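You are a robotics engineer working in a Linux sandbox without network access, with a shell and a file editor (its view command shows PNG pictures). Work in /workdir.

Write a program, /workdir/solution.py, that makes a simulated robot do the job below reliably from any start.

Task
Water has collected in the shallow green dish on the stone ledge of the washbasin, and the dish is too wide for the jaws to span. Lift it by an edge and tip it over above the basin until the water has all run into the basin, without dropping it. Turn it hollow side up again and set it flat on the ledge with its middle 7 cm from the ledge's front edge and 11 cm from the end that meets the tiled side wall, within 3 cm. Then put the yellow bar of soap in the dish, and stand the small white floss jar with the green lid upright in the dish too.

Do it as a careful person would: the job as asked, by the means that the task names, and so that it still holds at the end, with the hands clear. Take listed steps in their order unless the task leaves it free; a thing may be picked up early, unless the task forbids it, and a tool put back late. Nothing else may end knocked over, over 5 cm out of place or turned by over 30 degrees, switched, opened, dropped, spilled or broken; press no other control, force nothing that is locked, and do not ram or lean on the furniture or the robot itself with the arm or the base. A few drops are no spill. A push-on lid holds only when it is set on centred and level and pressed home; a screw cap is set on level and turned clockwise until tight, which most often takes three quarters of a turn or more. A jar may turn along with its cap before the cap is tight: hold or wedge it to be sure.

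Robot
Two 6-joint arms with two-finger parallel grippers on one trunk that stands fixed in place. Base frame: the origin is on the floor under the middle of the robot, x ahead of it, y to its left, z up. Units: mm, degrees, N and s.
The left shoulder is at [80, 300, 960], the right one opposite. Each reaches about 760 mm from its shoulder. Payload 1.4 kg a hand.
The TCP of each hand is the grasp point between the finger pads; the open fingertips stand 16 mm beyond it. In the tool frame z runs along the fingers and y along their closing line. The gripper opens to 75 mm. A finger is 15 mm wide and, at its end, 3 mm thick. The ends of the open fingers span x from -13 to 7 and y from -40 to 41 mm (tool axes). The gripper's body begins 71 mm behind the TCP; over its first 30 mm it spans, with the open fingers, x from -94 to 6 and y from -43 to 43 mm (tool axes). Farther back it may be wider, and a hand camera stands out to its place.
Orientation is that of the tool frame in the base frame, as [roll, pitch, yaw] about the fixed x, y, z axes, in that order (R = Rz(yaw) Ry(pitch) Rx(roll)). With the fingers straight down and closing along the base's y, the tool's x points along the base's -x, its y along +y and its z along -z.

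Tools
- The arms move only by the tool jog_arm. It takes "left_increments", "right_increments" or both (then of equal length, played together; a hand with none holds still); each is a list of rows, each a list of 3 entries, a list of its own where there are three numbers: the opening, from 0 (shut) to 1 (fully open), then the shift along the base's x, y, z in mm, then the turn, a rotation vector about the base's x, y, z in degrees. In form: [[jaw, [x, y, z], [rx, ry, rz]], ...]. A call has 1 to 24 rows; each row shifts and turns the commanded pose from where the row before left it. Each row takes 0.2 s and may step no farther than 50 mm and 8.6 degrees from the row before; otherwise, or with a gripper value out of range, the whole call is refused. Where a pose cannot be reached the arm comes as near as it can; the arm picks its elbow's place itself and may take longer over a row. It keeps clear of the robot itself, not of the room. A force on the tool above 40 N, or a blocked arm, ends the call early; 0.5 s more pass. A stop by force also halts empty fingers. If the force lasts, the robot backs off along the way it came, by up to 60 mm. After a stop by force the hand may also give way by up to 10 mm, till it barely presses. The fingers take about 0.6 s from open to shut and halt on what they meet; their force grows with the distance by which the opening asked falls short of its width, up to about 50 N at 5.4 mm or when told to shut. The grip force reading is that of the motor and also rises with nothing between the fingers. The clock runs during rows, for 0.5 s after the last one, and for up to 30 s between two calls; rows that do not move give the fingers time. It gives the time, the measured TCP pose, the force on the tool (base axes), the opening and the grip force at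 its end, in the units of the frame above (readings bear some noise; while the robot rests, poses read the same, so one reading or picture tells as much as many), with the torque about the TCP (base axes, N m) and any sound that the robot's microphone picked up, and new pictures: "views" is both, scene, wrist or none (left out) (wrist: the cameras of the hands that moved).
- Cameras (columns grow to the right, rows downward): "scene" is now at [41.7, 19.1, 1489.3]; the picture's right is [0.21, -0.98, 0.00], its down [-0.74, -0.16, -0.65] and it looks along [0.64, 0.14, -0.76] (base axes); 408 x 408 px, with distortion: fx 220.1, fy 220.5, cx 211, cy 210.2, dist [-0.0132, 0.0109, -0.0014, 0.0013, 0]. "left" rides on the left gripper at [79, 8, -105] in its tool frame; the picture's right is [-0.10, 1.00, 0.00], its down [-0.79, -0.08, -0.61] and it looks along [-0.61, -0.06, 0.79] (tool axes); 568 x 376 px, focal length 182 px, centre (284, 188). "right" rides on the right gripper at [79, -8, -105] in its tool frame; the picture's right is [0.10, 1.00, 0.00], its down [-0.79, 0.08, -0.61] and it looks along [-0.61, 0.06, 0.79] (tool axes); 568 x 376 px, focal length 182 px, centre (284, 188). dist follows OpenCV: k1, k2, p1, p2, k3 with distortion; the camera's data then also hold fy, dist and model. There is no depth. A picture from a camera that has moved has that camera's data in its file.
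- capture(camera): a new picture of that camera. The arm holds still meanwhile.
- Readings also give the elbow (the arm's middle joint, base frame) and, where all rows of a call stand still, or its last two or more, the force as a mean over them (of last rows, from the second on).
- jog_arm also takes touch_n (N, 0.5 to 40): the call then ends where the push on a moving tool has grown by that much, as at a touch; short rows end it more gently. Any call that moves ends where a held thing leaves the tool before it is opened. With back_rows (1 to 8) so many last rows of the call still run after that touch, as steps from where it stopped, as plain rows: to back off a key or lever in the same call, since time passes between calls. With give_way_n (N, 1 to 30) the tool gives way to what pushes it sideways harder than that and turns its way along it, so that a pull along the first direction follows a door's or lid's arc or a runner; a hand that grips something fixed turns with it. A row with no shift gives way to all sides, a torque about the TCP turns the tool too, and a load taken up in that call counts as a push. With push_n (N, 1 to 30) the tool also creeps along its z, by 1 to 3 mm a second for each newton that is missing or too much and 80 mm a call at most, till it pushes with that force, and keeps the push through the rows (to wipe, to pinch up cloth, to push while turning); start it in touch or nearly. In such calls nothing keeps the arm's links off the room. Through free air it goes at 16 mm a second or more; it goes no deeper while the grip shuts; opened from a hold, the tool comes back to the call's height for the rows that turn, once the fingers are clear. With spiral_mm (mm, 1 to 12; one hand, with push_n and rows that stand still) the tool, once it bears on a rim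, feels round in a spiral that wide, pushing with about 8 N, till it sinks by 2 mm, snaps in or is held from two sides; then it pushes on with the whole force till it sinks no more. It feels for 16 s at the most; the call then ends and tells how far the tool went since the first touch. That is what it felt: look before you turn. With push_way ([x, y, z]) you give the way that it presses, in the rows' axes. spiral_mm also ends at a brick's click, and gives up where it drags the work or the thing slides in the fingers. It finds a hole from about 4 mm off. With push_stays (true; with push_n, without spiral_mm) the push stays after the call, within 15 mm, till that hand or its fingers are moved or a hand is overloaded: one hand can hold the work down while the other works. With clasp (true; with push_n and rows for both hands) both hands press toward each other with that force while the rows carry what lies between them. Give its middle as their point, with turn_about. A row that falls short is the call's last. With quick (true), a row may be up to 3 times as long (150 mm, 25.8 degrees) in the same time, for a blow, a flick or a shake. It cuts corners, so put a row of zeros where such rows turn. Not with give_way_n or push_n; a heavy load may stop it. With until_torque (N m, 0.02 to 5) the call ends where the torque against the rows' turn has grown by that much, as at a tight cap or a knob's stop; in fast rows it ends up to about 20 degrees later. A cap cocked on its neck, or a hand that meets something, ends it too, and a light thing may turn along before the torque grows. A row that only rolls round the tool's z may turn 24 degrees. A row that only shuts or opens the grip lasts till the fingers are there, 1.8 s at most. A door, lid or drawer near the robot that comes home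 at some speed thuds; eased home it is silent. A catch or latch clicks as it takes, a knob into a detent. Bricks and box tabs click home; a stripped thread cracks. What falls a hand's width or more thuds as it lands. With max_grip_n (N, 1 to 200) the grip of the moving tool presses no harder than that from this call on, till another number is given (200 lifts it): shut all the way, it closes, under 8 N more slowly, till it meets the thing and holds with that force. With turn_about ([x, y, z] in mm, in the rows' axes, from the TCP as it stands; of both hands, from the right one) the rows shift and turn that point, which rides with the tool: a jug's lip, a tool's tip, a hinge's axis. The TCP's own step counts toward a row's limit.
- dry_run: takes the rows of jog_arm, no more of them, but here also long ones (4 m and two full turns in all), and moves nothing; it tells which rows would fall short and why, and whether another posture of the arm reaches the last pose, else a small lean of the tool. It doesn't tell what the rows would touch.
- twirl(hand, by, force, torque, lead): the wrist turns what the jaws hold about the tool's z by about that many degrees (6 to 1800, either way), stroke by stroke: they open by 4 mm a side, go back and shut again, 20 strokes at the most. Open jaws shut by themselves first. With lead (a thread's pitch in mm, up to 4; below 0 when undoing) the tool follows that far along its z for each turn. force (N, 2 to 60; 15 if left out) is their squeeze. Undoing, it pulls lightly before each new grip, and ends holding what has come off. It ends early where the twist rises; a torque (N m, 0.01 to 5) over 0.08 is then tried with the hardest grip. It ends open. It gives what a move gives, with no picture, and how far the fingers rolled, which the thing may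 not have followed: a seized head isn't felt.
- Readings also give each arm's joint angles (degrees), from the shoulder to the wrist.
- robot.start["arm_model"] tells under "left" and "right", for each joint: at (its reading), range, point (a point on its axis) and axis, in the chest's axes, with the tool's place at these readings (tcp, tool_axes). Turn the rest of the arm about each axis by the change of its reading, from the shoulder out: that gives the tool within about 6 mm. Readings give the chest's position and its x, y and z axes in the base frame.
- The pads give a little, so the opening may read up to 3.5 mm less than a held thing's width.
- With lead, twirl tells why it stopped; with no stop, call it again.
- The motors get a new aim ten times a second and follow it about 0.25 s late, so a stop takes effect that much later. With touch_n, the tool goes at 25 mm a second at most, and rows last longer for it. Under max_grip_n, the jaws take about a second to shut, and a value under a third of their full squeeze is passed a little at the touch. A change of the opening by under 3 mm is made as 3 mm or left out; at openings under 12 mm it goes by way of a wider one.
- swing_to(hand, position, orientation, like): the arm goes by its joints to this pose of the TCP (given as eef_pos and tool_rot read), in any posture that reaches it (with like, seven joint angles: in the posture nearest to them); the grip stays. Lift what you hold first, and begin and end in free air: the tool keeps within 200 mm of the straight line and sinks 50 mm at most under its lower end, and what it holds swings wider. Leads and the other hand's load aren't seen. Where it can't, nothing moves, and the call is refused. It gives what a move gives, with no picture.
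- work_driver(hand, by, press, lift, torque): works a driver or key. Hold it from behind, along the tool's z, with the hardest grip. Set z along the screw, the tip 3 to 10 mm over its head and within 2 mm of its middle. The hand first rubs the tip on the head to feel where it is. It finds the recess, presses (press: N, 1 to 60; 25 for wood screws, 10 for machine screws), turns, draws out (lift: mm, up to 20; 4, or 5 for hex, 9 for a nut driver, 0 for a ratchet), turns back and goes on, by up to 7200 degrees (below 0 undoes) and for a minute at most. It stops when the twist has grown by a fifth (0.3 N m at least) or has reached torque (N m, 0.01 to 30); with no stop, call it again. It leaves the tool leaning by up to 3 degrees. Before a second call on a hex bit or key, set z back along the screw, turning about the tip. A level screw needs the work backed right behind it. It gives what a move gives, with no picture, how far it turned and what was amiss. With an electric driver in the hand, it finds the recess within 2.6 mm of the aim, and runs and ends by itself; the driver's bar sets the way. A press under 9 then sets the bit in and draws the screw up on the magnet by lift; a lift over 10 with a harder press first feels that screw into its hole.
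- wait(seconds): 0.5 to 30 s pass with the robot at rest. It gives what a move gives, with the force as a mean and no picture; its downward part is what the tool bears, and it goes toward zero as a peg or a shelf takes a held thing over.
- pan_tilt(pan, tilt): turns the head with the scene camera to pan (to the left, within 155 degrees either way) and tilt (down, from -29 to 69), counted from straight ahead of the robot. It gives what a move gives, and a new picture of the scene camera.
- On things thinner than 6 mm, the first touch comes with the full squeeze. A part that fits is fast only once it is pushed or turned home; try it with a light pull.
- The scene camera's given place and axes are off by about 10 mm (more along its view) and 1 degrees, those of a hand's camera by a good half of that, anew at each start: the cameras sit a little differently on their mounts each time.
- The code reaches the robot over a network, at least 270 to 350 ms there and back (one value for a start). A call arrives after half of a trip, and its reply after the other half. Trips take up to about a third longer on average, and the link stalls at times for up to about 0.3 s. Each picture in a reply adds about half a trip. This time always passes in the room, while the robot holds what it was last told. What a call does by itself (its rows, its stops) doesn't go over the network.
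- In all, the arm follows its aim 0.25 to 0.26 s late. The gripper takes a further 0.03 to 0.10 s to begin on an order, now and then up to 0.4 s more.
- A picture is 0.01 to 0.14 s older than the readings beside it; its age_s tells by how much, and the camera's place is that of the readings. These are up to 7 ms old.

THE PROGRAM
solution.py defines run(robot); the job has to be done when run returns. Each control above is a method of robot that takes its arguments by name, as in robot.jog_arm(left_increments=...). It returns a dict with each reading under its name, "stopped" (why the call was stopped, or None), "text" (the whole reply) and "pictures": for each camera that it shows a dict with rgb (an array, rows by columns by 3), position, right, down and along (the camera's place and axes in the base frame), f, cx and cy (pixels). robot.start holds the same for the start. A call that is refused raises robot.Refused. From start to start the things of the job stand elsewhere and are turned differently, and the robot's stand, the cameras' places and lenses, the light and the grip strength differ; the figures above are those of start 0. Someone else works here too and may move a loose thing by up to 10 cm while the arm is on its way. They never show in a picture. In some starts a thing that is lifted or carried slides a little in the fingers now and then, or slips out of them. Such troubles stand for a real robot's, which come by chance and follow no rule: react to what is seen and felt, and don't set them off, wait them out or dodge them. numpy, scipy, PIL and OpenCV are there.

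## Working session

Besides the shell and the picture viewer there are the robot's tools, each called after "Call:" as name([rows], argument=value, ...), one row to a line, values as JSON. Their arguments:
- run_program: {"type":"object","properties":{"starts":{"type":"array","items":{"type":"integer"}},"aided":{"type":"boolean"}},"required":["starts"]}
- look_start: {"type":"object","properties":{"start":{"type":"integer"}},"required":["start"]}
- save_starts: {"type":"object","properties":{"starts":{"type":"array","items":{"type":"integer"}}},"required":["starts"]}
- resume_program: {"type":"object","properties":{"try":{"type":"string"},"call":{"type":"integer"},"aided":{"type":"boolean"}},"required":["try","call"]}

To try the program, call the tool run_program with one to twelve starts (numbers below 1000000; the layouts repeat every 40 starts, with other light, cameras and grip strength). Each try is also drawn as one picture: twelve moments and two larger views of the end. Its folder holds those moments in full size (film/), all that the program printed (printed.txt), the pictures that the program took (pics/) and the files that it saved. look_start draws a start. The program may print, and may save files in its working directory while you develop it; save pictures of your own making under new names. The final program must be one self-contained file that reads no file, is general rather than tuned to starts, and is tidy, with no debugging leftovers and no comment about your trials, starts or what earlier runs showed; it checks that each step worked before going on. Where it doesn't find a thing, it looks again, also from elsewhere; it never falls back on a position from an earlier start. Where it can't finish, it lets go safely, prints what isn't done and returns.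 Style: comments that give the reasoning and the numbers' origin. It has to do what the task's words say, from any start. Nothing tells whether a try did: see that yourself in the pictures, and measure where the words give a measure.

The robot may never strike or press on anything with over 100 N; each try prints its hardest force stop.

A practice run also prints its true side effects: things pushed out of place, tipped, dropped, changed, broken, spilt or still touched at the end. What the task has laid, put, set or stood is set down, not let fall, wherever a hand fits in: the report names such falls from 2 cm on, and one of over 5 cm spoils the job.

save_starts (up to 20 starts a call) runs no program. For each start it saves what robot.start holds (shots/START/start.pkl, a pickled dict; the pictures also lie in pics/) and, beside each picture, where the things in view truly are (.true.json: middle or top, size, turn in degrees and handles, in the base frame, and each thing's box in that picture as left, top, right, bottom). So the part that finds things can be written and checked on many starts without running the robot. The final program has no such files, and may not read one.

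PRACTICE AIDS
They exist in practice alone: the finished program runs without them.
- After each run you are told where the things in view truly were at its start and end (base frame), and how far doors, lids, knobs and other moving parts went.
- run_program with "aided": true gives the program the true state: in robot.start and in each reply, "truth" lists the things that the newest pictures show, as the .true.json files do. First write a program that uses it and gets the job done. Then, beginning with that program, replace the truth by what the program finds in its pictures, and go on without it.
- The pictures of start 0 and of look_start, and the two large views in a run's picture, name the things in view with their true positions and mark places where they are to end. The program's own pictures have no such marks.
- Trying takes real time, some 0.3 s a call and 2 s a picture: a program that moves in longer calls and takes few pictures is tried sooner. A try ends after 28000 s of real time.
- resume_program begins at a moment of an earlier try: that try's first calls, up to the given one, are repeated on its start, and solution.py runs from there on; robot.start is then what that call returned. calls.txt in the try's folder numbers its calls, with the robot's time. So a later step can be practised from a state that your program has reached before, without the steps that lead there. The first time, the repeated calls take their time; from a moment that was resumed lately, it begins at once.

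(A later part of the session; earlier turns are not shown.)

```bash
cd /workdir; ls; ls dev tools; wc -l dev/*.py solution.py; cat build.sh
```

```text
__pycache__
build.sh
dev
pics
runs
shots
solution.py
start0
tools
view
dev:
p1_base.py
p2_see.py
p2b_find.py
p3_kin.py
p4_room.py
p5_arm.py
p6_job.py
p9_dev.py
x0.py

tools:
armerr.pkl
armerr.py
ba.pkl
ba.py
boxfit.py
calls.py
common.py
errmodel.py
fingers.py
fric.py
fric2.py
fric3.py
lag.py
lay.pkl
lay.py
lib.py
manh.py
mont.py
n.sh
ortho.py
t_find.py
t_grips.py
t_pour.py
truths.py
    62 dev/p1_base.py
   237 dev/p2_see.py
   151 dev/p2b_find.py
    59 dev/p3_kin.py
    60 dev/p4_room.py
   168 dev/p5_arm.py
   411 dev/p6_job.py
    37 dev/p9_dev.py
    26 dev/x0.py
  1201 solution.py
  2412 total
cd /workdir/dev; for f in p1_base.py p2_see.py p2b_find.py p3_kin.py p4_room.py p5_arm.py p6_job.py p9_dev.py; do cat $f; echo; echo; done > ../solution.py; python -m py_compile ../solution.py
```

```bash
cd /workdir; cat dev/p1_base.py dev/p2_see.py dev/p2b_find.py
```

```text
import copy
import dataclasses
import itertools

import cv2
import numpy as np
from scipy.ndimage import map_coordinates
from scipy.optimize import least_squares
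from scipy.spatial.transform import Rotation

X, Y, Z = np.eye(3)


def turn(vector):
    """Rotation matrix of a rotation vector in degrees."""
    return Rotation.from_rotvec(vector, degrees=True).as_matrix()


def turn_vector(matrix):
    return Rotation.from_matrix(matrix).as_rotvec(degrees=True)


def unit(v):
    return v / (np.linalg.norm(v, axis=-1, keepdims=True) + 1e-12)


def angle_between(a, b):
    return float(np.degrees(np.arccos(np.clip(unit(a) @ unit(b), -1, 1))))


class Pose:
    """A rigid frame: origin p and axes R (as columns)."""

    def __init__(self, p=(0, 0, 0), R=None):
        self.p = np.array(p, float)
        self.R = np.eye(3) if R is None else np.array(R, float)

    def __matmul__(self, other):
        return Pose(self.p + self.R @ other.p, self.R @ other.R)

    def __call__(self, points):
        return np.asarray(points, float) @ self.R.T + self.p

    def inverse(self):
        return Pose(-self.R.T @ self.p, self.R.T)

    def moved(self, shift=(0, 0, 0), rotation=(0, 0, 0)):
        """Shifted, and turned about its own origin, along the outer frame's axes."""
        return Pose(self.p + shift, turn(rotation) @ self.R)

    def toward(self, other, share):
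        return self.moved((other.p - self.p) * share, turn_vector(other.R @ self.R.T) * share)

    @property
    def yaw(self):
        return float(np.degrees(np.arctan2(-self.R[0, 1], self.R[1, 1])))

    @property
    def lean(self):
        return angle_between(self.R[:, 2], Z)


def rounded_box(half_x, half_y, corner, rings):
    """Points on a box with round corners; rings are (height, inset) pairs."""
    points = []
    for (z, inset), quarter in itertools.product(rings, range(4)):
        a = np.radians(quarter * 90 + np.linspace(0, 90, 7))
        middle = np.array([half_x - corner, half_y - corner]) * np.sign([np.cos(a[3]), np.sin(a[3])])
        points.append(np.c_[middle + (corner - inset) * np.c_[np.cos(a), np.sin(a)], np.full(7, z)])
    return np.vstack(points)


# The coloured part of each thing in its own frame (origin in the middle of its foot).
SHAPE = {
    "dish": rounded_box(55, 80, 13, [(2, 1.7), (4, 0), (23.5, 0), (24.5, 1)]),
    "soap": rounded_box(39.8, 26, 11, [(0, 11), (1.5, 5.5), (5.5, 1.5), (11, 0),
                                       (15, 0), (20.5, 1.5), (24.5, 5.5), (26, 11)]),
    "jar": rounded_box(16.3, 16.3, 16.3, [(24.4, 0), (35, 0), (36, 1)]),
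}
EDGE_BIAS = 0.35  # px by which blur puts a coloured outline inside the true one
# Hue range (degrees), least saturation and least brightness, after white balance.
COLOUR = {"dish": (143, 186, 0.42, 0.04), "soap": (38, 66, 0.62, 0.13), "jar": (100, 143, 0.40, 0.07)}
# Mixes of red, green and blue that fall off sharply at each thing's outline.
CONTRAST = {"dish": (-1, 0.35, 0), "soap": (0.3, 0.3, -1), "jar": (-0.7, 0.7, -0.3)}


class View:
    """One picture as from a pinhole camera, with that camera's pose."""

    def __init__(self, picture):
        self.f = float(picture["f"])
        self.centre = np.array([picture["cx"], picture["cy"]]) - 0.5
        rgb = np.asarray(picture["rgb"])
        if "dist" in picture:
            lens = np.array([[self.f, 0, self.centre[0]], [0, picture.get("fy", self.f), self.centre[1]], [0, 0, 1]])
            ideal = np.array([[self.f, 0, self.centre[0]], [0, self.f, self.centre[1]], [0, 0, 1]])
            maps = cv2.initUndistortRectifyMap(lens, np.array(picture["dist"], float), None, ideal,
                                               rgb.shape[1::-1], cv2.CV_32FC1)
            rgb = cv2.remap(rgb, *maps, cv2.INTER_CUBIC, borderMode=cv2.BORDER_REPLICATE)
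        self.rgb = cv2.GaussianBlur(rgb.astype(np.float32), (0, 0), 0.6)
        self.grey = self.rgb.mean(2)
        # The basin is white, so the bright, pale, unclipped pixels tell the colour cast.
        top = self.rgb.max(2)
        pale = (top < 250) & (self.rgb.min(2) > 0.72 * top)
        if pale.sum() > 500:
            white = np.median(self.rgb[pale & (top >= np.percentile(top[pale], 85))], axis=0)
            self.rgb *= white.mean() / white
        self.hsv = cv2.cvtColor(self.rgb / 255, cv2.COLOR_RGB2HSV)
        axes = np.array([picture["right"], picture["down"], picture["along"]], float).T
        self.pose = Pose(picture["position"], Rotation.from_matrix(axes).as_matrix())
        self.hidden = np.zeros(self.grey.shape, np.uint8)

    def project(self, points, pose=None):
        pose = pose or self.pose
        local = (points - pose.p) @ pose.R
        return local[..., :2] / np.maximum(local[..., 2:], 5) * self.f + self.centre

    def rays(self, pixels):
        flat = (np.atleast_2d(pixels) - self.centre) / self.f
        return unit(np.c_[flat, np.ones(len(flat))]) @ self.pose.R.T

    def on_level(self, pixels, z):
        rays = self.rays(pixels)
        return self.pose.p + rays * ((z - self.pose.p[2]) / np.minimum(rays[:, 2:], -0.02))

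    def clear_at(self, pixels):
        """Which pixels lie inside the picture and off the robot's own hand."""
        return sample(1 - self.hidden.astype(np.float32), pixels, "constant") > 0.99

    def mask(self, name):
        low, high, saturation, brightness = COLOUR[name]
        h, s, v = cv2.split(self.hsv)
        return ((h > low) & (h < high) & (s > saturation) & (v > brightness)).astype(np.uint8)


def sample(image, pixels, outside="nearest"):
    return map_coordinates(image, [pixels[..., 1], pixels[..., 0]], order=1, mode=outside)


def steepest_rise(image, pixels, normals, reach):
    """Along each normal, where the image rises most steeply (sub-pixel), and by how much."""
    steps = np.arange(-reach - 1.5, reach + 1.51, 0.5)
    profile = sample(image, pixels[:, None] + normals[:, None] * steps[:, None])
    rise, steps = profile[:, 4:] - profile[:, :-4], steps[2:-2]
    k = np.argmax(rise * np.exp(-0.5 * (steps / reach) ** 2), axis=1).clip(1, len(steps) - 2)
    a, b, c = (rise[np.arange(len(k)), k + d] for d in (-1, 0, 1))
    offset = steps[k] + 0.5 * np.clip((a - c) / np.minimum(2 * (a - 2 * b + c), -1e-6), -1, 1)
    return pixels + normals * offset[:, None], b


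def hull_sides(pixels):
    """Corners and outward normals of the convex hull of picture points."""
    corners = pixels[cv2.convexHull(pixels.astype(np.float32), returnPoints=False)[:, 0]]
    along = unit(np.roll(corners, -1, axis=0) - corners)
    return corners, np.c_[along[:, 1], -along[:, 0]]


def beyond_hull(points, pixels):
    """Signed distance (px) by which each point lies outside the hull of the pixels."""
    corners, normals = hull_sides(pixels)
    return (points @ normals.T - (corners * normals).sum(1)).max(1)


def outline(view, name, blob):
    """Sub-pixel points of a coloured blob's true outline.

    All three things are convex, so dents in the blob, and stretches along the
    hand or the picture's border, belong to something in front and are left out.
    """
    contours = cv2.findContours(blob, cv2.RETR_EXTERNAL, cv2.CHAIN_APPROX_NONE)[0]
    points = np.vstack(contours)[:, 0].astype(float)
    corners, normals = hull_sides(points)
    outside = points @ normals.T - (corners * normals).sum(1)
    normals = normals[outside.argmax(1)]
    keep = (outside.max(1) > -2) & view.clear_at(points + 3 * normals) & view.clear_at(points)
    step = max(1, keep.sum() // 120)
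    points, normals = points[keep][::step], normals[keep][::step]
    if len(points) < 6:
        return np.zeros((0, 2))
    points, rise = steepest_rise(-view.rgb @ CONTRAST[name], points + 0.5 * normals, normals, 2)
    return points[rise > 0.3 * np.median(rise)]


def trace(view, name, pose, reach=2.5):
    """Outline points found along a thing's expected outline, and the share of its visible part that they cover."""
    corners, normals = hull_sides(view.project(pose(SHAPE[name])))
    sides = np.roll(corners, -1, axis=0) - corners
    run = np.r_[0, np.cumsum(np.linalg.norm(sides, axis=1))]
    at = np.linspace(0, run[-1], int(np.clip(run[-1] / 1.5, 16, 160)), endpoint=False)
    k = np.searchsorted(run, at, side="right") - 1
    points, normals = corners[k] + unit(sides[k]) * (at - run[k])[:, None], normals[k]
    points, rise = steepest_rise(-view.rgb @ CONTRAST[name], points, normals, reach)
    own = sample(cv2.dilate(view.mask(name), np.ones((3, 3))).astype(np.float32), points - 2 * normals) > 0.5
    clear = view.clear_at(points + 3 * normals) & view.clear_at(points)
    keep = own & (rise > 4) & clear
    return (points + EDGE_BIAS * normals)[keep], keep.mean() / max(clear.mean(), 0.6)


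def straight_lines(view):
    """Ends of the straight edges in a picture, and their lengths (px)."""
    detector = cv2.createLineSegmentDetector(cv2.LSD_REFINE_STD, 1.0, 0.6, 1.2)
    found = detector.detect(cv2.GaussianBlur(view.grey, (0, 0), 0.55).astype(np.uint8))[0]
    ends = np.zeros((0, 2, 2)) if found is None else found.reshape(-1, 2, 2).astype(float)
    lengths = np.linalg.norm(ends[:, 0] - ends[:, 1], axis=1)
    # The loose things have straight edges too, but needn't lie square.
    loose = cv2.dilate(view.mask("dish") | view.mask("soap"), np.ones((7, 7), np.uint8))
    keep = (lengths > 14) & view.clear_at(ends.mean(1)) & (sample(loose, ends.mean(1)) == 0)
    return ends[keep], lengths[keep]


def square_up(view, doubt):
    """The turn that makes the picture's lines run along the room's three axes.

    Tiles, mirror, shelf and basin are all square to the room, so their edges give
    a camera's true attitude. Returns the rotation vector and its information matrix.
    """
    ends, lengths = straight_lines(view)
    a, b = view.rays(ends[:, 0]), view.rays(ends[:, 1])
    planes, middles = unit(np.cross(a, b)), unit(a + b)
    noise = np.hypot(0.25, 86 / lengths ** 1.5)  # degrees; a short line's direction is less sure
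    rows = np.arange(len(ends))

    def misfit(vector):
        R = turn(vector)
        n, spread = planes @ R.T, np.sqrt(1.000001 - (middles @ R.T) ** 2)
        axis = np.argmin(np.abs(n / spread), axis=1)
        spread = spread[rows, axis]
        return np.degrees(n[rows, axis] / spread), np.cross(n, np.eye(3)[axis]) / spread[:, None], spread > 0.3

    results = []
    # Several first guesses, because stray lines make shallow false minima.
    for vector in np.vstack([np.zeros(3), 0.7 * doubt * np.eye(3), -0.7 * doubt * np.eye(3)]):
        for width in np.geomspace(max(doubt, 0.6), 0.4, 10):
            error, slope, useful = misfit(vector)
            weight = useful / noise ** 2 / (1 + error ** 2 / (width ** 2 + (14 / lengths) ** 2)) ** 2
            information = slope.T @ (slope * weight[:, None])
            vector = vector - np.linalg.solve(information + np.eye(3) / doubt ** 2,
                                              slope.T @ (weight * error) + vector / doubt ** 2)
        error, _, useful = misfit(vector)
        support = (useful * lengths * np.exp(-0.5 * (error / (0.2 + noise)) ** 2)).sum()
        results.append((support, vector, information))
    return max(results, key=lambda r: r[0])[1:]


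# Outline of the open fingers as the hand camera sees it (tool frame), each from the
# far edge of the pad, over the tip and down the back to the finger's root.
FINGERS = np.array([
    [[-37.4, -39.1, -22.2], [-6.8, -37.9, 14.1], [4.2, -38.1, 15.0], [6.1, -40.2, 15.4],
     [6.4, -44.9, -12.5], [6.5, -60.8, -51.0], [4.2, -62.5, -69.9], [-34.2, -63.1, -69.7]],
    [[-46.7, 39.2, -33.7], [-7.0, 37.4, 14.2], [4.2, 37.7, 15.1], [5.9, 39.9, 15.3],
     [6.3, 44.6, -12.6], [6.3, 62.3, -53.7], [6.5, 62.5, -62.4], [-37.3, 61.9, -62.8]]])
JAW_SPAN = 75.0
# The right hand camera's nominal place on the tool.
MOUNT = Pose([79.1, -7.8, -105.3], Rotation.from_matrix(
    [[0.0976, -0.787, -0.6092], [0.9952, 0.0771, 0.0598], [0, -0.6122, 0.7907]]).as_matrix())


def fingers_at(opening):
    return FINGERS + np.array([-1, 1])[:, None, None] * Y * (opening - JAW_SPAN) / 2


def find_mount(views):
    """Where the hand camera truly sits, from the open fingers' outline.

    The fingers stay put and dark while the background changes, so the brightest
    value of each pixel over a few pictures shows them cleanly. Returns the mount
    and the median misfit (px).
    """
    view, grey = views[0], np.max([v.grey for v in views], axis=0)
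    sides = [(f, k, t) for f in (0, 1) for k, n in enumerate((14, 2, 1, 4, 12, 5, 8)) for t in (np.arange(n) + .5) / n]
    finger, k, t = (np.array(column) for column in zip(*sides))
    along = FINGERS[finger, k + 1] - FINGERS[finger, k]
    points = FINGERS[finger, k] + along * t[:, None]
    tangent = unit(view.project(points + 0.01 * along, MOUNT) - view.project(points, MOUNT))
    normals = np.c_[tangent[:, 1], -tangent[:, 0]] * (2 * finger[:, None] - 1)
    shifts = np.array(list(itertools.product(np.arange(-18, 19, 2.0), repeat=3)))
    pixels = view.project(points - shifts[:, None], MOUNT)
    soft = cv2.GaussianBlur(np.log(np.clip(grey, 45, 150)), (0, 0), 1.5)
    score = (sample(soft, pixels + 3 * normals) - sample(soft, pixels - 3 * normals)).sum(1)
    x = np.r_[shifts[score.argmax()], 0, 0, 0]
    for reach in (5, 3, 2, 2):
        edge, rise = steepest_rise(grey, view.project(points, MOUNT.moved(x[:3], x[3:])), normals, reach)

        def misfit(x):
            return ((view.project(points, MOUNT.moved(x[:3], x[3:])) - edge) * normals).sum(1)[rise > 12]
        x = least_squares(lambda x: np.r_[misfit(x) / 0.4, x[:3] / 5, x[3:] / 0.3], x, loss="soft_l1").x
    return MOUNT.moved(x[:3], x[3:]), float(np.median(np.abs(misfit(x))))


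def hide_hand(view, mount, opening):
    """Marks the pixels that the fingers and the gripper's body cover."""
    body = np.array(list(itertools.product((-94, 6), (-44, 44), (-60, -125))), float)
    for points in (*fingers_at(opening), body):
        pixels = view.project(points, mount)
        corners = cv2.convexHull(np.round(pixels).astype(np.int32)) if points is body else np.round(pixels)
        cv2.fillPoly(view.hidden, [corners.astype(np.int32)], 1)
    view.hidden = cv2.dilate(view.hidden, np.ones((5, 5), np.uint8))


# The room's frame has its origin on the floor under the corner where the ledge's front
# edge meets the side wall, and the base's axes. The fittings were measured in pictures.
LEDGE, RIM, BOWL_FLOOR = 748.0, 800.0, 695.0    # heights
BASIN_SIDE, BASIN_FRONT = 282.0, -101.0         # y of its right side, x of its front
BOWL = np.array([[-64.0, 325.0], [232.0, 720.0]])
ROOM_EDGES = np.array([
    [[0, 10, LEDGE], [0, 270, LEDGE]], [[0, 10, 631], [0, 270, 631]],               # ledge's front
    [[0, 0, 640], [0, 0, 740]], [[0, BASIN_SIDE, 665], [0, BASIN_SIDE, 740]],       # its two ends
    [[5, 0, LEDGE], [270, 0, LEDGE]], [[5, BASIN_SIDE, LEDGE], [270, BASIN_SIDE, LEDGE]],
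    [[BASIN_FRONT, 295, 659], [BASIN_FRONT, 560, 659]],                             # basin's underside
    [[-95, BASIN_SIDE, 659], [-5, BASIN_SIDE, 659]],
    [[-43, 0, 520], [-43, 0, 860]]], float) + [3, 0, 0]   # corner of the side wall


def find_room(view, reach):
    """By how much the room lies off its assumed place, and how sharply its edges show there (0 to 1)."""
    points = ROOM_EDGES[:, :1] + np.diff(ROOM_EDGES, axis=1) * np.linspace(0, 1, 24)[:, None]
    along = np.broadcast_to(unit(np.diff(ROOM_EDGES, axis=1)), points.shape).reshape(-1, 3)
    points = points.reshape(-1, 3)
    shade = np.log(cv2.GaussianBlur(view.rgb, (0, 0), 0.8) + 30)
    # Brightness shows the outer edges, yellowness those between the stone and its neighbours.
    layers = (shade.mean(2), 2 * (shade[..., 0] - shade[..., 2]))
    slopes = [np.gradient(layer * 1.0)[::-1] for layer in layers]
    best = np.zeros(3)
    for span, step in ((reach, 4), (4, 1)):
        grid = np.arange(-span, span + 0.1, step)
        shifts = best + np.array(list(itertools.product(grid, grid, [0])))
        pixels = view.project(points + shifts[:, None])
        tangent = unit(view.project(points + along + shifts[:, None]) - pixels)
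        across = lengthwise = 0
        for slope in slopes:
            gx, gy = (sample(g, pixels) for g in slope)
            across = np.hypot(across, gx * tangent[..., 1] - gy * tangent[..., 0])
            lengthwise = np.hypot(lengthwise, gx * tangent[..., 0] + gy * tangent[..., 1])
        score = (view.clear_at(pixels) * np.tanh((across - lengthwise) / 0.06)).mean(1)
        best = shifts[score.argmax()]
    return best, float(score.max())


@dataclasses.dataclass
class Sighting:
    pose: Pose
    doubt: np.ndarray   # standard deviations along and about the thing's own axes
    support: float      # share of the expected outline that showed, less that of its colour found outside it


def silhouette(view, points, grow=0):
    image = np.zeros(view.grey.shape, np.uint8)
    cv2.fillConvexPoly(image, cv2.convexHull(np.round(view.project(points)).clip(-9999, 9999).astype(np.int32)), 1)
    return cv2.dilate(image, np.ones((2 * grow + 1,) * 2, np.uint8))


def patches(view, name):
    """Label image of the patches in a thing's colour, with each label's area and middle."""
    mask = cv2.morphologyEx(view.mask(name) & (1 - view.hidden), cv2.MORPH_CLOSE, np.ones((3, 3), np.uint8))
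    _, labels, stats, middles = cv2.connectedComponentsWithStats(mask)
    return labels, np.r_[0, stats[1:, cv2.CC_STAT_AREA]], middles


def softened(errors, width):
    """Errors whose squares grow only slowly beyond `width`, so that outliers don't rule a fit."""
    return np.sign(errors) * width * np.sqrt(np.log1p((errors / width) ** 2))


def sight(view, name, guess, doubt, blob=None):
    """Fits a thing's outline, starting from a guess that is good to `doubt` along and about its own axes.

    Without a blob, the outline is sought where the guess puts it, and else round the colour found there.
    """
    doubt = np.array(doubt, float)
    free = doubt > 0

    def placed(x):
        step = np.zeros(6)
        step[free] = x * doubt[free]
        return guess @ Pose(step[:3], turn(step[3:]))

    def beyond(x, points):
        return beyond_hull(points, view.project(placed(x)(SHAPE[name])))

    def misfit(x, points, width):
        # Outline points are good to 0.25 px, but neighbours err together, so all of them count as eight.
        return np.r_[softened(beyond(x, points), width) * np.sqrt(8 / len(points)) / 0.25, softened(x, 2.5)]

    def fitted(points):
        x = np.zeros(free.sum())
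        for stage, width in enumerate((6, 1.5, 0.8, 0.5)):
            if stage > 1:
                points, share = trace(view, name, placed(x))
            if len(points) < 8:
                return None
            result = least_squares(misfit, x, args=(points, width), max_nfev=15, xtol=1e-3, ftol=1e-3)
            x = result.x
        spread = np.zeros(6)
        spread[free] = doubt[free] * np.sqrt(np.diag(np.linalg.inv(result.jac.T @ result.jac + 0.1 * np.eye(len(x)))))
        return Sighting(placed(x), spread, share * np.mean(np.abs(beyond(x, points)) < 0.8))

    if view.pose.inverse()(guess.p)[2] < 20:
        return None
    near = None
    if blob is None:
        near = fitted(trace(view, name, guess, 4)[0])
        if near and near.support > 0.8:
            return near
        labels, areas, _ = patches(view, name)
        shared = np.bincount(labels[silhouette(view, guess(SHAPE[name]), 6) > 0], minlength=len(areas))
        blob = (shared > 0.4 * areas) & (areas >= max(8, 0.03 * shared[1:].max(initial=0)))
        blob = blob[labels].astype(np.uint8)
    far = fitted(outline(view, name, blob)) if blob.sum() >= 12 else None
    if far:
        far.support -= 1 - silhouette(view, far.pose(SHAPE[name]), 2)[blob > 0].mean()
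    return far if far and (not near or far.support > near.support + 0.05) else near


def levels_at(x, y):
    """Heights on which a thing can rest at this place. Mirror images fall outside all of them."""
    in_bowl = np.all((BOWL[0] + 5 < [x, y]) & ([x, y] < BOWL[1] - 5))
    return ([LEDGE] * bool(-15 < x < 290 and 0 < y < BASIN_SIDE + 5)
            + [RIM] * bool(BASIN_FRONT - 15 < x < 330 and BASIN_SIDE - 15 < y < 780 and not in_bowl)
            + [BOWL_FLOOR] * bool(in_bowl))


def search(view, name, height_doubt):
    """Looks for a resting thing anywhere on the ledge or the basin; the best sighting, or None."""
    labels, areas, middles = patches(view, name)
    middle = SHAPE[name].mean(0)
    found = []
    for label, level in itertools.product(np.argsort(-areas)[:5], (LEDGE, RIM, BOWL_FLOOR)):
        if areas[label] < 12:
            continue
        # A finger or the water may cut a thing's patch in pieces: those nearby belong to it.
        places = view.on_level(middles, level + middle[2])
        size = np.linalg.norm(SHAPE[name][:, :2], axis=1).max()
        own = (np.linalg.norm(places - places[label], axis=1) < 1.3 * size) & (areas > 0.04 * areas[label])
        own &= np.array([level in levels_at(*place[:2]) for place in np.nan_to_num(places)])
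        # At a grazing angle, things at the back can pass for small ones nearby.
        if not own[label] or areas[own].max() > areas[label] or view.rays(middles[label])[0, 2] > -0.2:
            continue
        blob = own[labels].astype(np.uint8)
        place = np.average(places[own], axis=0, weights=areas[own]) - middle
        if not 0.12 < blob.sum() / max(1, silhouette(view, SHAPE[name] + place).sum()) < 2:
            continue
        for yaw in (0,) if name == "jar" else (0, 60, -60):
            doubt = [50, 50, height_doubt + 12 * (level == BOWL_FLOOR), 0, 0, 0 if name == "jar" else 60]
            seen = sight(view, name, Pose(place, turn(Z * yaw)), doubt, blob)
            if (seen and seen.support > 0.5 and level in levels_at(*seen.pose.p[:2])
                    and abs(seen.pose.p[2] - level) < 3 * doubt[2] + 3):
                found.append((seen.support - 0.02 * ((seen.pose.p[2] - level) / doubt[2]) ** 2, level, seen))
                if seen.support > 0.8:
                    break
    return max(found, key=lambda f: f[0])[1:] if found else None
```

```bash
cd /workdir; cat dev/p3_kin.py dev/p4_room.py dev/p5_arm.py
```

```text
class Linkage:
    """The right arm's geometry, taken from the robot's own arm model.

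    Joints: swing, shoulder, elbow, wrist pitch, wrist yaw, roll. The middle three
    turn in one vertical plane, which makes the inverse a closed formula.
    """

    USED = [0, 1, 3, 4, 5, 6]  # the readings list a seventh joint that this arm lacks

    def __init__(self, start):
        model = start["arm_model"]["right"]
        chest = Pose(start["chest position"], np.array(start["chest axes"]).T)
        self.at = np.array(model["at"])[self.USED]
        self.range = np.array(model["range"])[self.USED]
        self.points = chest(np.array(model["point"])[self.USED])
        self.axes = unit(np.array(model["axis"])[self.USED] @ chest.R.T)
        self.tool = chest @ Pose(model["tcp"], Rotation.from_matrix(np.array(model["tool_axes"]).T).as_matrix())
        hub, shoulder, elbow, wrist, yaw, roll = self.points
        self.upper, self.fore = np.linalg.norm(elbow - shoulder), np.linalg.norm(wrist - elbow)
        self.offset = np.linalg.norm((shoulder - hub)[:2])
        cross = roll + self.axes[5] * ((yaw - roll) @ self.axes[5])  # where the last two axes meet
        self.cross, self.link = self.tool.inverse()(cross), np.linalg.norm(cross - wrist)
        self.zero = 0
        self.zero = self.at - self.solve(self.tool)[0]

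    def solve(self, pose):
        """Joint angles for a tool pose, the reach to spare (mm) and points along the arm."""
        hub, cross, z = self.points[0], pose(self.cross), pose.R[:, 2]
        out = unit((cross - hub) * [1, 1, 0])
        side = np.cross(Z, out)
        link = unit(z - side * (z @ side))
        shoulder = np.r_[hub[:2], self.points[1, 2]] + self.offset * out
        wrist = cross - self.link * link
        span = np.linalg.norm(wrist - shoulder)
        a, b = self.upper, self.fore
        chord = np.arctan2((wrist - shoulder) @ out, (wrist - shoulder)[2])
        upper = chord - np.arccos(np.clip((a * a + span ** 2 - b * b) / (2 * a * span), -1, 1))
        fore = chord + np.arccos(np.clip((b * b + span ** 2 - a * a) / (2 * b * span), -1, 1))
        pitch = np.arctan2(link @ out, link[2]) % (2 * np.pi)
        under = np.cross(side, link)
        angles = np.degrees([np.arctan2(out[1], out[0]), upper, fore - upper, pitch - fore, -np.arcsin(z @ side),
                             np.arctan2(-pose.R[:, 1] @ under, pose.R[:, 0] @ under)])
        elbow = shoulder + a * (np.sin(upper) * out + np.cos(upper) * Z)
        return angles + self.zero, a + b - span, (elbow, wrist, cross)

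    def forward(self, angles):
        frame = Pose()
        for axis, point, change in zip(self.axes, self.points, angles - self.at):
            R = turn(axis * change)
            frame = frame @ Pose(point - R @ point, R)
        return frame @ self.tool

    def jacobian(self, angles):
        """Shift (mm) and turn (degrees) of the tool per degree of each joint."""
        here = self.forward(angles)
        there = [self.forward(angles + 0.01 * step) for step in np.eye(6)]
        return np.array([np.r_[t.p - here.p, turn_vector(t.R @ here.R.T)] for t in there]).T / 0.01


def pointing(point, tilt, heading):
    """Tool pose: fingers leaning forward from straight down by `tilt`, closing along a level line."""
    return Pose(point, turn(Z * heading) @ turn(Y * (180 - tilt)))


def tip_at(point, tilt, heading):
    """As `pointing`, but the point's height is that of the fingertips' lowest corner."""
    pose = pointing(point, tilt, heading)
    return pose.moved(-Z * (pose.R @ [6, 0, 15.3])[2])


class Solid:
    """A box with rounded edges, for clearance checks."""

    def __init__(self, low, high, pose=Pose(), radius=0):
        self.local = (pose @ Pose(np.add(low, high) / 2)).inverse()
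        self.core, self.radius = np.subtract(high, low) / 2 - radius, radius

    def distance(self, points):
        out = np.abs(self.local(points)) - self.core
        return np.linalg.norm(np.maximum(out, 0), axis=1) + np.minimum(out.max(1), 0) - self.radius


FITTINGS = [
    Solid([0, 0, 631], [400, BASIN_SIDE, LEDGE]),                        # ledge
    Solid([-43, -400, 0], [400, 0, 2000]),                               # side wall
    Solid([BASIN_FRONT, BASIN_SIDE, 659], [400, BOWL[0, 1], RIM]),       # the basin's four sides and floor
    Solid([BASIN_FRONT, BASIN_SIDE, 659], [BOWL[0, 0], 765, RIM]),
    Solid([BASIN_FRONT, BOWL[1, 1], 659], [400, 900, RIM + 15]),
    Solid([BOWL[1, 0], BASIN_SIDE, 659], [400, 765, RIM + 20]),
    Solid([BASIN_FRONT, BASIN_SIDE, 659], [400, 765, BOWL_FLOOR]),
    Solid([180, 495, 835], [400, 550, 915]),                             # tap and its lever
    Solid([288, 0, LEDGE], [400, BASIN_SIDE, 915])]                      # toiletries along the back


def solids_of(name, pose):
    if name == "soap":
        return [Solid([-40, -26, 0], [40, 26, 26], pose, 11)]
    if name == "jar":
        return [Solid([-16.5, -16.5, 0], [16.5, 16.5, 36], pose, 6)]
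    return [Solid(low, high, pose) for low, high in (
        ([-55, -80, 0], [55, 80, 3]), ([-55, -80, 0], [-52, 80, 25]), ([52, -80, 0], [55, 80, 25]),
        ([-55, -80, 0], [55, -77, 25]), ([-55, 77, 0], [55, 80, 25]))]


def hand_balls(opening, mount):
    """The hand as balls (x, y, z, radius) in the tool frame, from its description and its outline in pictures."""
    z = np.r_[15:-26:-5, -35, -45, -55, -70]
    far, thick = np.interp(-z, [-15, 34, 70], [-7, -47, -60]), np.interp(-z, [-15, 12, 52], [2.5, 7.3, 24])
    fingers = [[6 + (far[k] - 6) * share, side * (opening / 2 + thick[k] * back), z[k], 0]
               for k in range(len(z)) for share in (0, 0.5, 1) for side in (-1, 1) for back in (0, 1)]
    body = list(itertools.product((-94, -44, 6), np.linspace(-44, 44, 5), (-71, -86, -101), [0]))
    camera = mount.p + [9, 0, -12]
    return np.array(fingers + body + [[*camera, 15], [*(camera - 25 * X), 14], [*(camera - 50 * X), 14],
                                      [-44, 0, -130, 45], [-44, 0, -166, 45]])


def clearance(balls, pose, solids):
    points = pose(balls[:, :3])
    return min((solid.distance(points) - balls[:, 3]).min() for solid in solids)
class Setback(Exception):
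    """A step didn't work out. The job looks again and goes on from what it then sees."""


class Arm:
    """The right arm, moved and reported in the room's frame.

    The joints truly stand a few degrees off their readings. A Kalman filter learns
    these offsets from the hand camera's attitude and height in every picture.
    """

    # Degrees by which friction lets each joint trail its command, and by which the arm's
    # weight holds it off; both fitted to free moves.
    LAG = np.array([0.17, 0.81, 0.38, 0.23, 0.26, 0.25])
    SAG = np.array([0, -0.14, 0.05, -0.13, 0.04, 0])
    MM_PER_DEGREE = 5.5  # a row's two limits, 50 mm and 8.6 degrees, stand in about this ratio

    def __init__(self, robot):
        self.robot, self.linkage, self.mount = robot, Linkage(robot.start), MOUNT
        # The filter's state: six joint offsets, then the room's origin in the base frame.
        self.state, self.doubt = np.zeros(8), np.diag([1.0, 2.5, 3.5, 4.0, 2.5, 3.0, 50, 50]) ** 2
        self.way, self.jaw = np.zeros(6), 1.0
        self.lead = np.zeros(3)     # mm by which the command has to lead beyond that, mostly for a load
        self.read(robot.start)
        self.aim, self.last_look = self.linkage.forward(self.angles), self.angles

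    @property
    def bend(self):
        return self.state[:6]

    @property
    def corner(self):
        return np.r_[self.state[6:], 0]

    def read(self, reply):
        attitude = Rotation.from_euler("xyz", reply["right_tool_rot"], degrees=True).as_matrix()
        self.angles = self.linkage.solve(Pose(reply["right_eef_pos"], attitude))[0]
        self.width = reply["right_gripper_width"]

    def pose_at(self, angles):
        return self.linkage.forward(angles + self.bend).moved(-self.corner)

    @property
    def pose(self):
        return self.pose_at(self.angles)

    def joints_for(self, pose):
        return self.linkage.solve(pose.moved(self.corner))[0] - self.bend

    def spare(self, pose):
        """How far a pose lies within reach: the less of mm of stretch and twice the degrees left in any joint."""
        angles, stretch, _ = self.linkage.solve(pose.moved(self.corner))
        low, high = self.linkage.range.T
        return min(stretch, 2 * np.minimum(angles - self.bend - low, high - angles + self.bend).min())

    def drawn_in(self, pose, spare=8):
        """The pose, brought toward the shoulder as far as it takes to reach it."""
        inward = unit((self.linkage.points[0] - self.corner - pose.p) * [1, 1, 0])
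        for distance in range(0, 150, 3):
            if self.spare(pose.moved(inward * distance)) >= spare:
                return pose.moved(inward * distance)
        return pose

    def slope(self, angles, point):
        """How a point that rides with the tool shifts, and how the tool turns, with the filter's state."""
        jacobian = self.linkage.jacobian(angles + self.bend)
        jacobian[:3] += np.radians(np.cross(jacobian[3:].T, point - self.pose_at(angles).p)).T
        return np.c_[jacobian, -np.eye(6, 2)]

    def learn(self, slope, error, noise):
        gain = self.doubt @ slope.T @ np.linalg.inv(slope @ self.doubt @ slope.T + noise)
        self.state = self.state + gain @ error
        self.doubt = (np.eye(8) - gain @ slope) @ self.doubt

    def place(self, view, angles):
        """Gives a hand picture its true pose, and learns from how the room's lines run in it."""
        # Posture and load change the offsets a little from one look to the next.
        self.doubt = self.doubt + np.diag(np.r_[0.06 ** 2 + (0.01 * (angles - self.last_look)) ** 2, 0, 0])
        self.last_look = angles
        view.pose = self.pose_at(angles) @ self.mount
        slope = self.slope(angles, view.pose.p)[3:]
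        doubt = np.sqrt(np.diag(slope @ self.doubt @ slope.T).max())
        vector, information = square_up(view, np.clip(1.5 * doubt, 0.8, 4))
        self.learn(slope, vector, 4 * np.linalg.inv(information + 1e-3 * np.eye(3)) + 0.2 ** 2 * np.eye(3))
        view.pose = self.pose_at(angles) @ self.mount

    def aim_for(self, angles):
        return self.linkage.forward(angles + self.way * self.LAG + self.SAG).moved(self.lead)

    def play(self, aims, **options):
        """Sends commanded poses as rows, one call's worth at the most."""
        rows = []
        for aim in aims:
            parts = int(max(np.linalg.norm(aim.p - self.aim.p) / 48,
                            np.linalg.norm(turn_vector(aim.R @ self.aim.R.T)) / 8.3)) + 1
            rows += [[self.jaw, ((aim.p - self.aim.p) / parts).tolist(),
                      (turn_vector(aim.R @ self.aim.R.T) / parts).tolist()]] * parts
            self.aim = aim
        for first in range(0, len(rows), 24):
            reply = self.robot.jog_arm(right_increments=rows[first:first + 24], views="none", **options)
            self.read(reply)
            short = any("out of reach" in key for key in reply)
            if reply["stopped"] or short:
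                # The command was cut short somewhere; it now lies just ahead of the tool.
                self.aim = self.aim_for(self.angles)
                raise Setback(reply["stopped"] or "a pose was out of reach")

    def follow(self, poses):
        """One row for each pose, with each joint's command led by as much as it trails."""
        aims, turning_point = [], self.angles
        for pose in poses:
            if self.spare(pose) < 1:
                raise Setback("a pose is out of reach")
            angles = self.joints_for(pose)
            change = angles - turning_point
            self.way = np.where(np.abs(change) > 0.08, np.sign(change), self.way)
            turning_point = np.where(change * self.way > 0, angles, turning_point)
            aims.append(self.aim_for(angles))
        self.play(aims + aims[-1:])

    def spaced(self, poses, shares):
        """Poses at the given shares of the way through a list of poses."""
        run = self.run_along(poses)
        at = np.interp(np.array(shares) * run[-1], run, np.arange(len(poses)))
        return [poses[k].toward(poses[k + 1], a - k) for a, k in zip(at, np.minimum(at, len(poses) - 2).astype(int))]

    def run_along(self, poses):
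        return np.cumsum([0] + [max(np.linalg.norm(b.p - a.p), 1e-3,
                                    self.MM_PER_DEGREE * np.linalg.norm(turn_vector(b.R @ a.R.T)))
                                for a, b in zip(poses, poses[1:])])

    def go(self, *poses, speed=150, free=True):
        """Moves through the poses, easing in and out of each call; speed is the peak, in mm/s."""
        poses = [self.pose, *poses]
        rows = np.pi / 2 * self.run_along(poses)[-1] / (0.2 * speed)
        calls = int(rows / 22) + 1
        rows = max(3, int(np.ceil(rows / calls)))
        ease = (1 - np.cos(np.pi * np.arange(1, rows + 1) / rows)) / 2
        for call in range(calls):
            self.follow(self.spaced(poses, (call + ease) / calls))
        if free:
            self.lead = self.lead + 0.3 * np.clip(poses[-1].p - self.pose.p, -8, 8)

    def nudge(self, shift, rotation=(0, 0, 0)):
        """Steps the command itself, which leaves the joints' slack as it is."""
        self.play([self.aim.moved(np.multiply(shift, share), np.multiply(rotation, share)) for share in (0.5, 1, 1)])

    def lower_to(self, pose):
        """Comes down onto a pose in shrinking steps, so that the shoulder never has to reverse through its slack."""
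        self.go(pose.moved(Z * 30), pose.moved(Z * 9), speed=70)
        for _ in range(3):
            error, twist = pose.p - self.pose.p, turn_vector(pose.R @ self.pose.R.T)
            if error[2] > -2 and np.linalg.norm(pose.R.T[1] @ error) < 2:
                break
            self.nudge([*error[:2], min(0, 0.9 * error[2])], twist)

    def touch_down(self, height):
        """Lowers what is held until it stops following. The arm is so soft that this presses with 2 or 3 N."""
        for _ in range(7):
            before = self.pose.p[2]
            self.nudge(-5 * Z)
            if before - self.pose.p[2] < 2 and self.pose.p[2] < height + 8:
                return

    def grip(self, opening, **options):
        """Sets the opening (mm) with the arm at rest."""
        self.jaw = float(np.clip(opening / JAW_SPAN, 0, 1))
        self.play([self.aim] * 3, **options)
```

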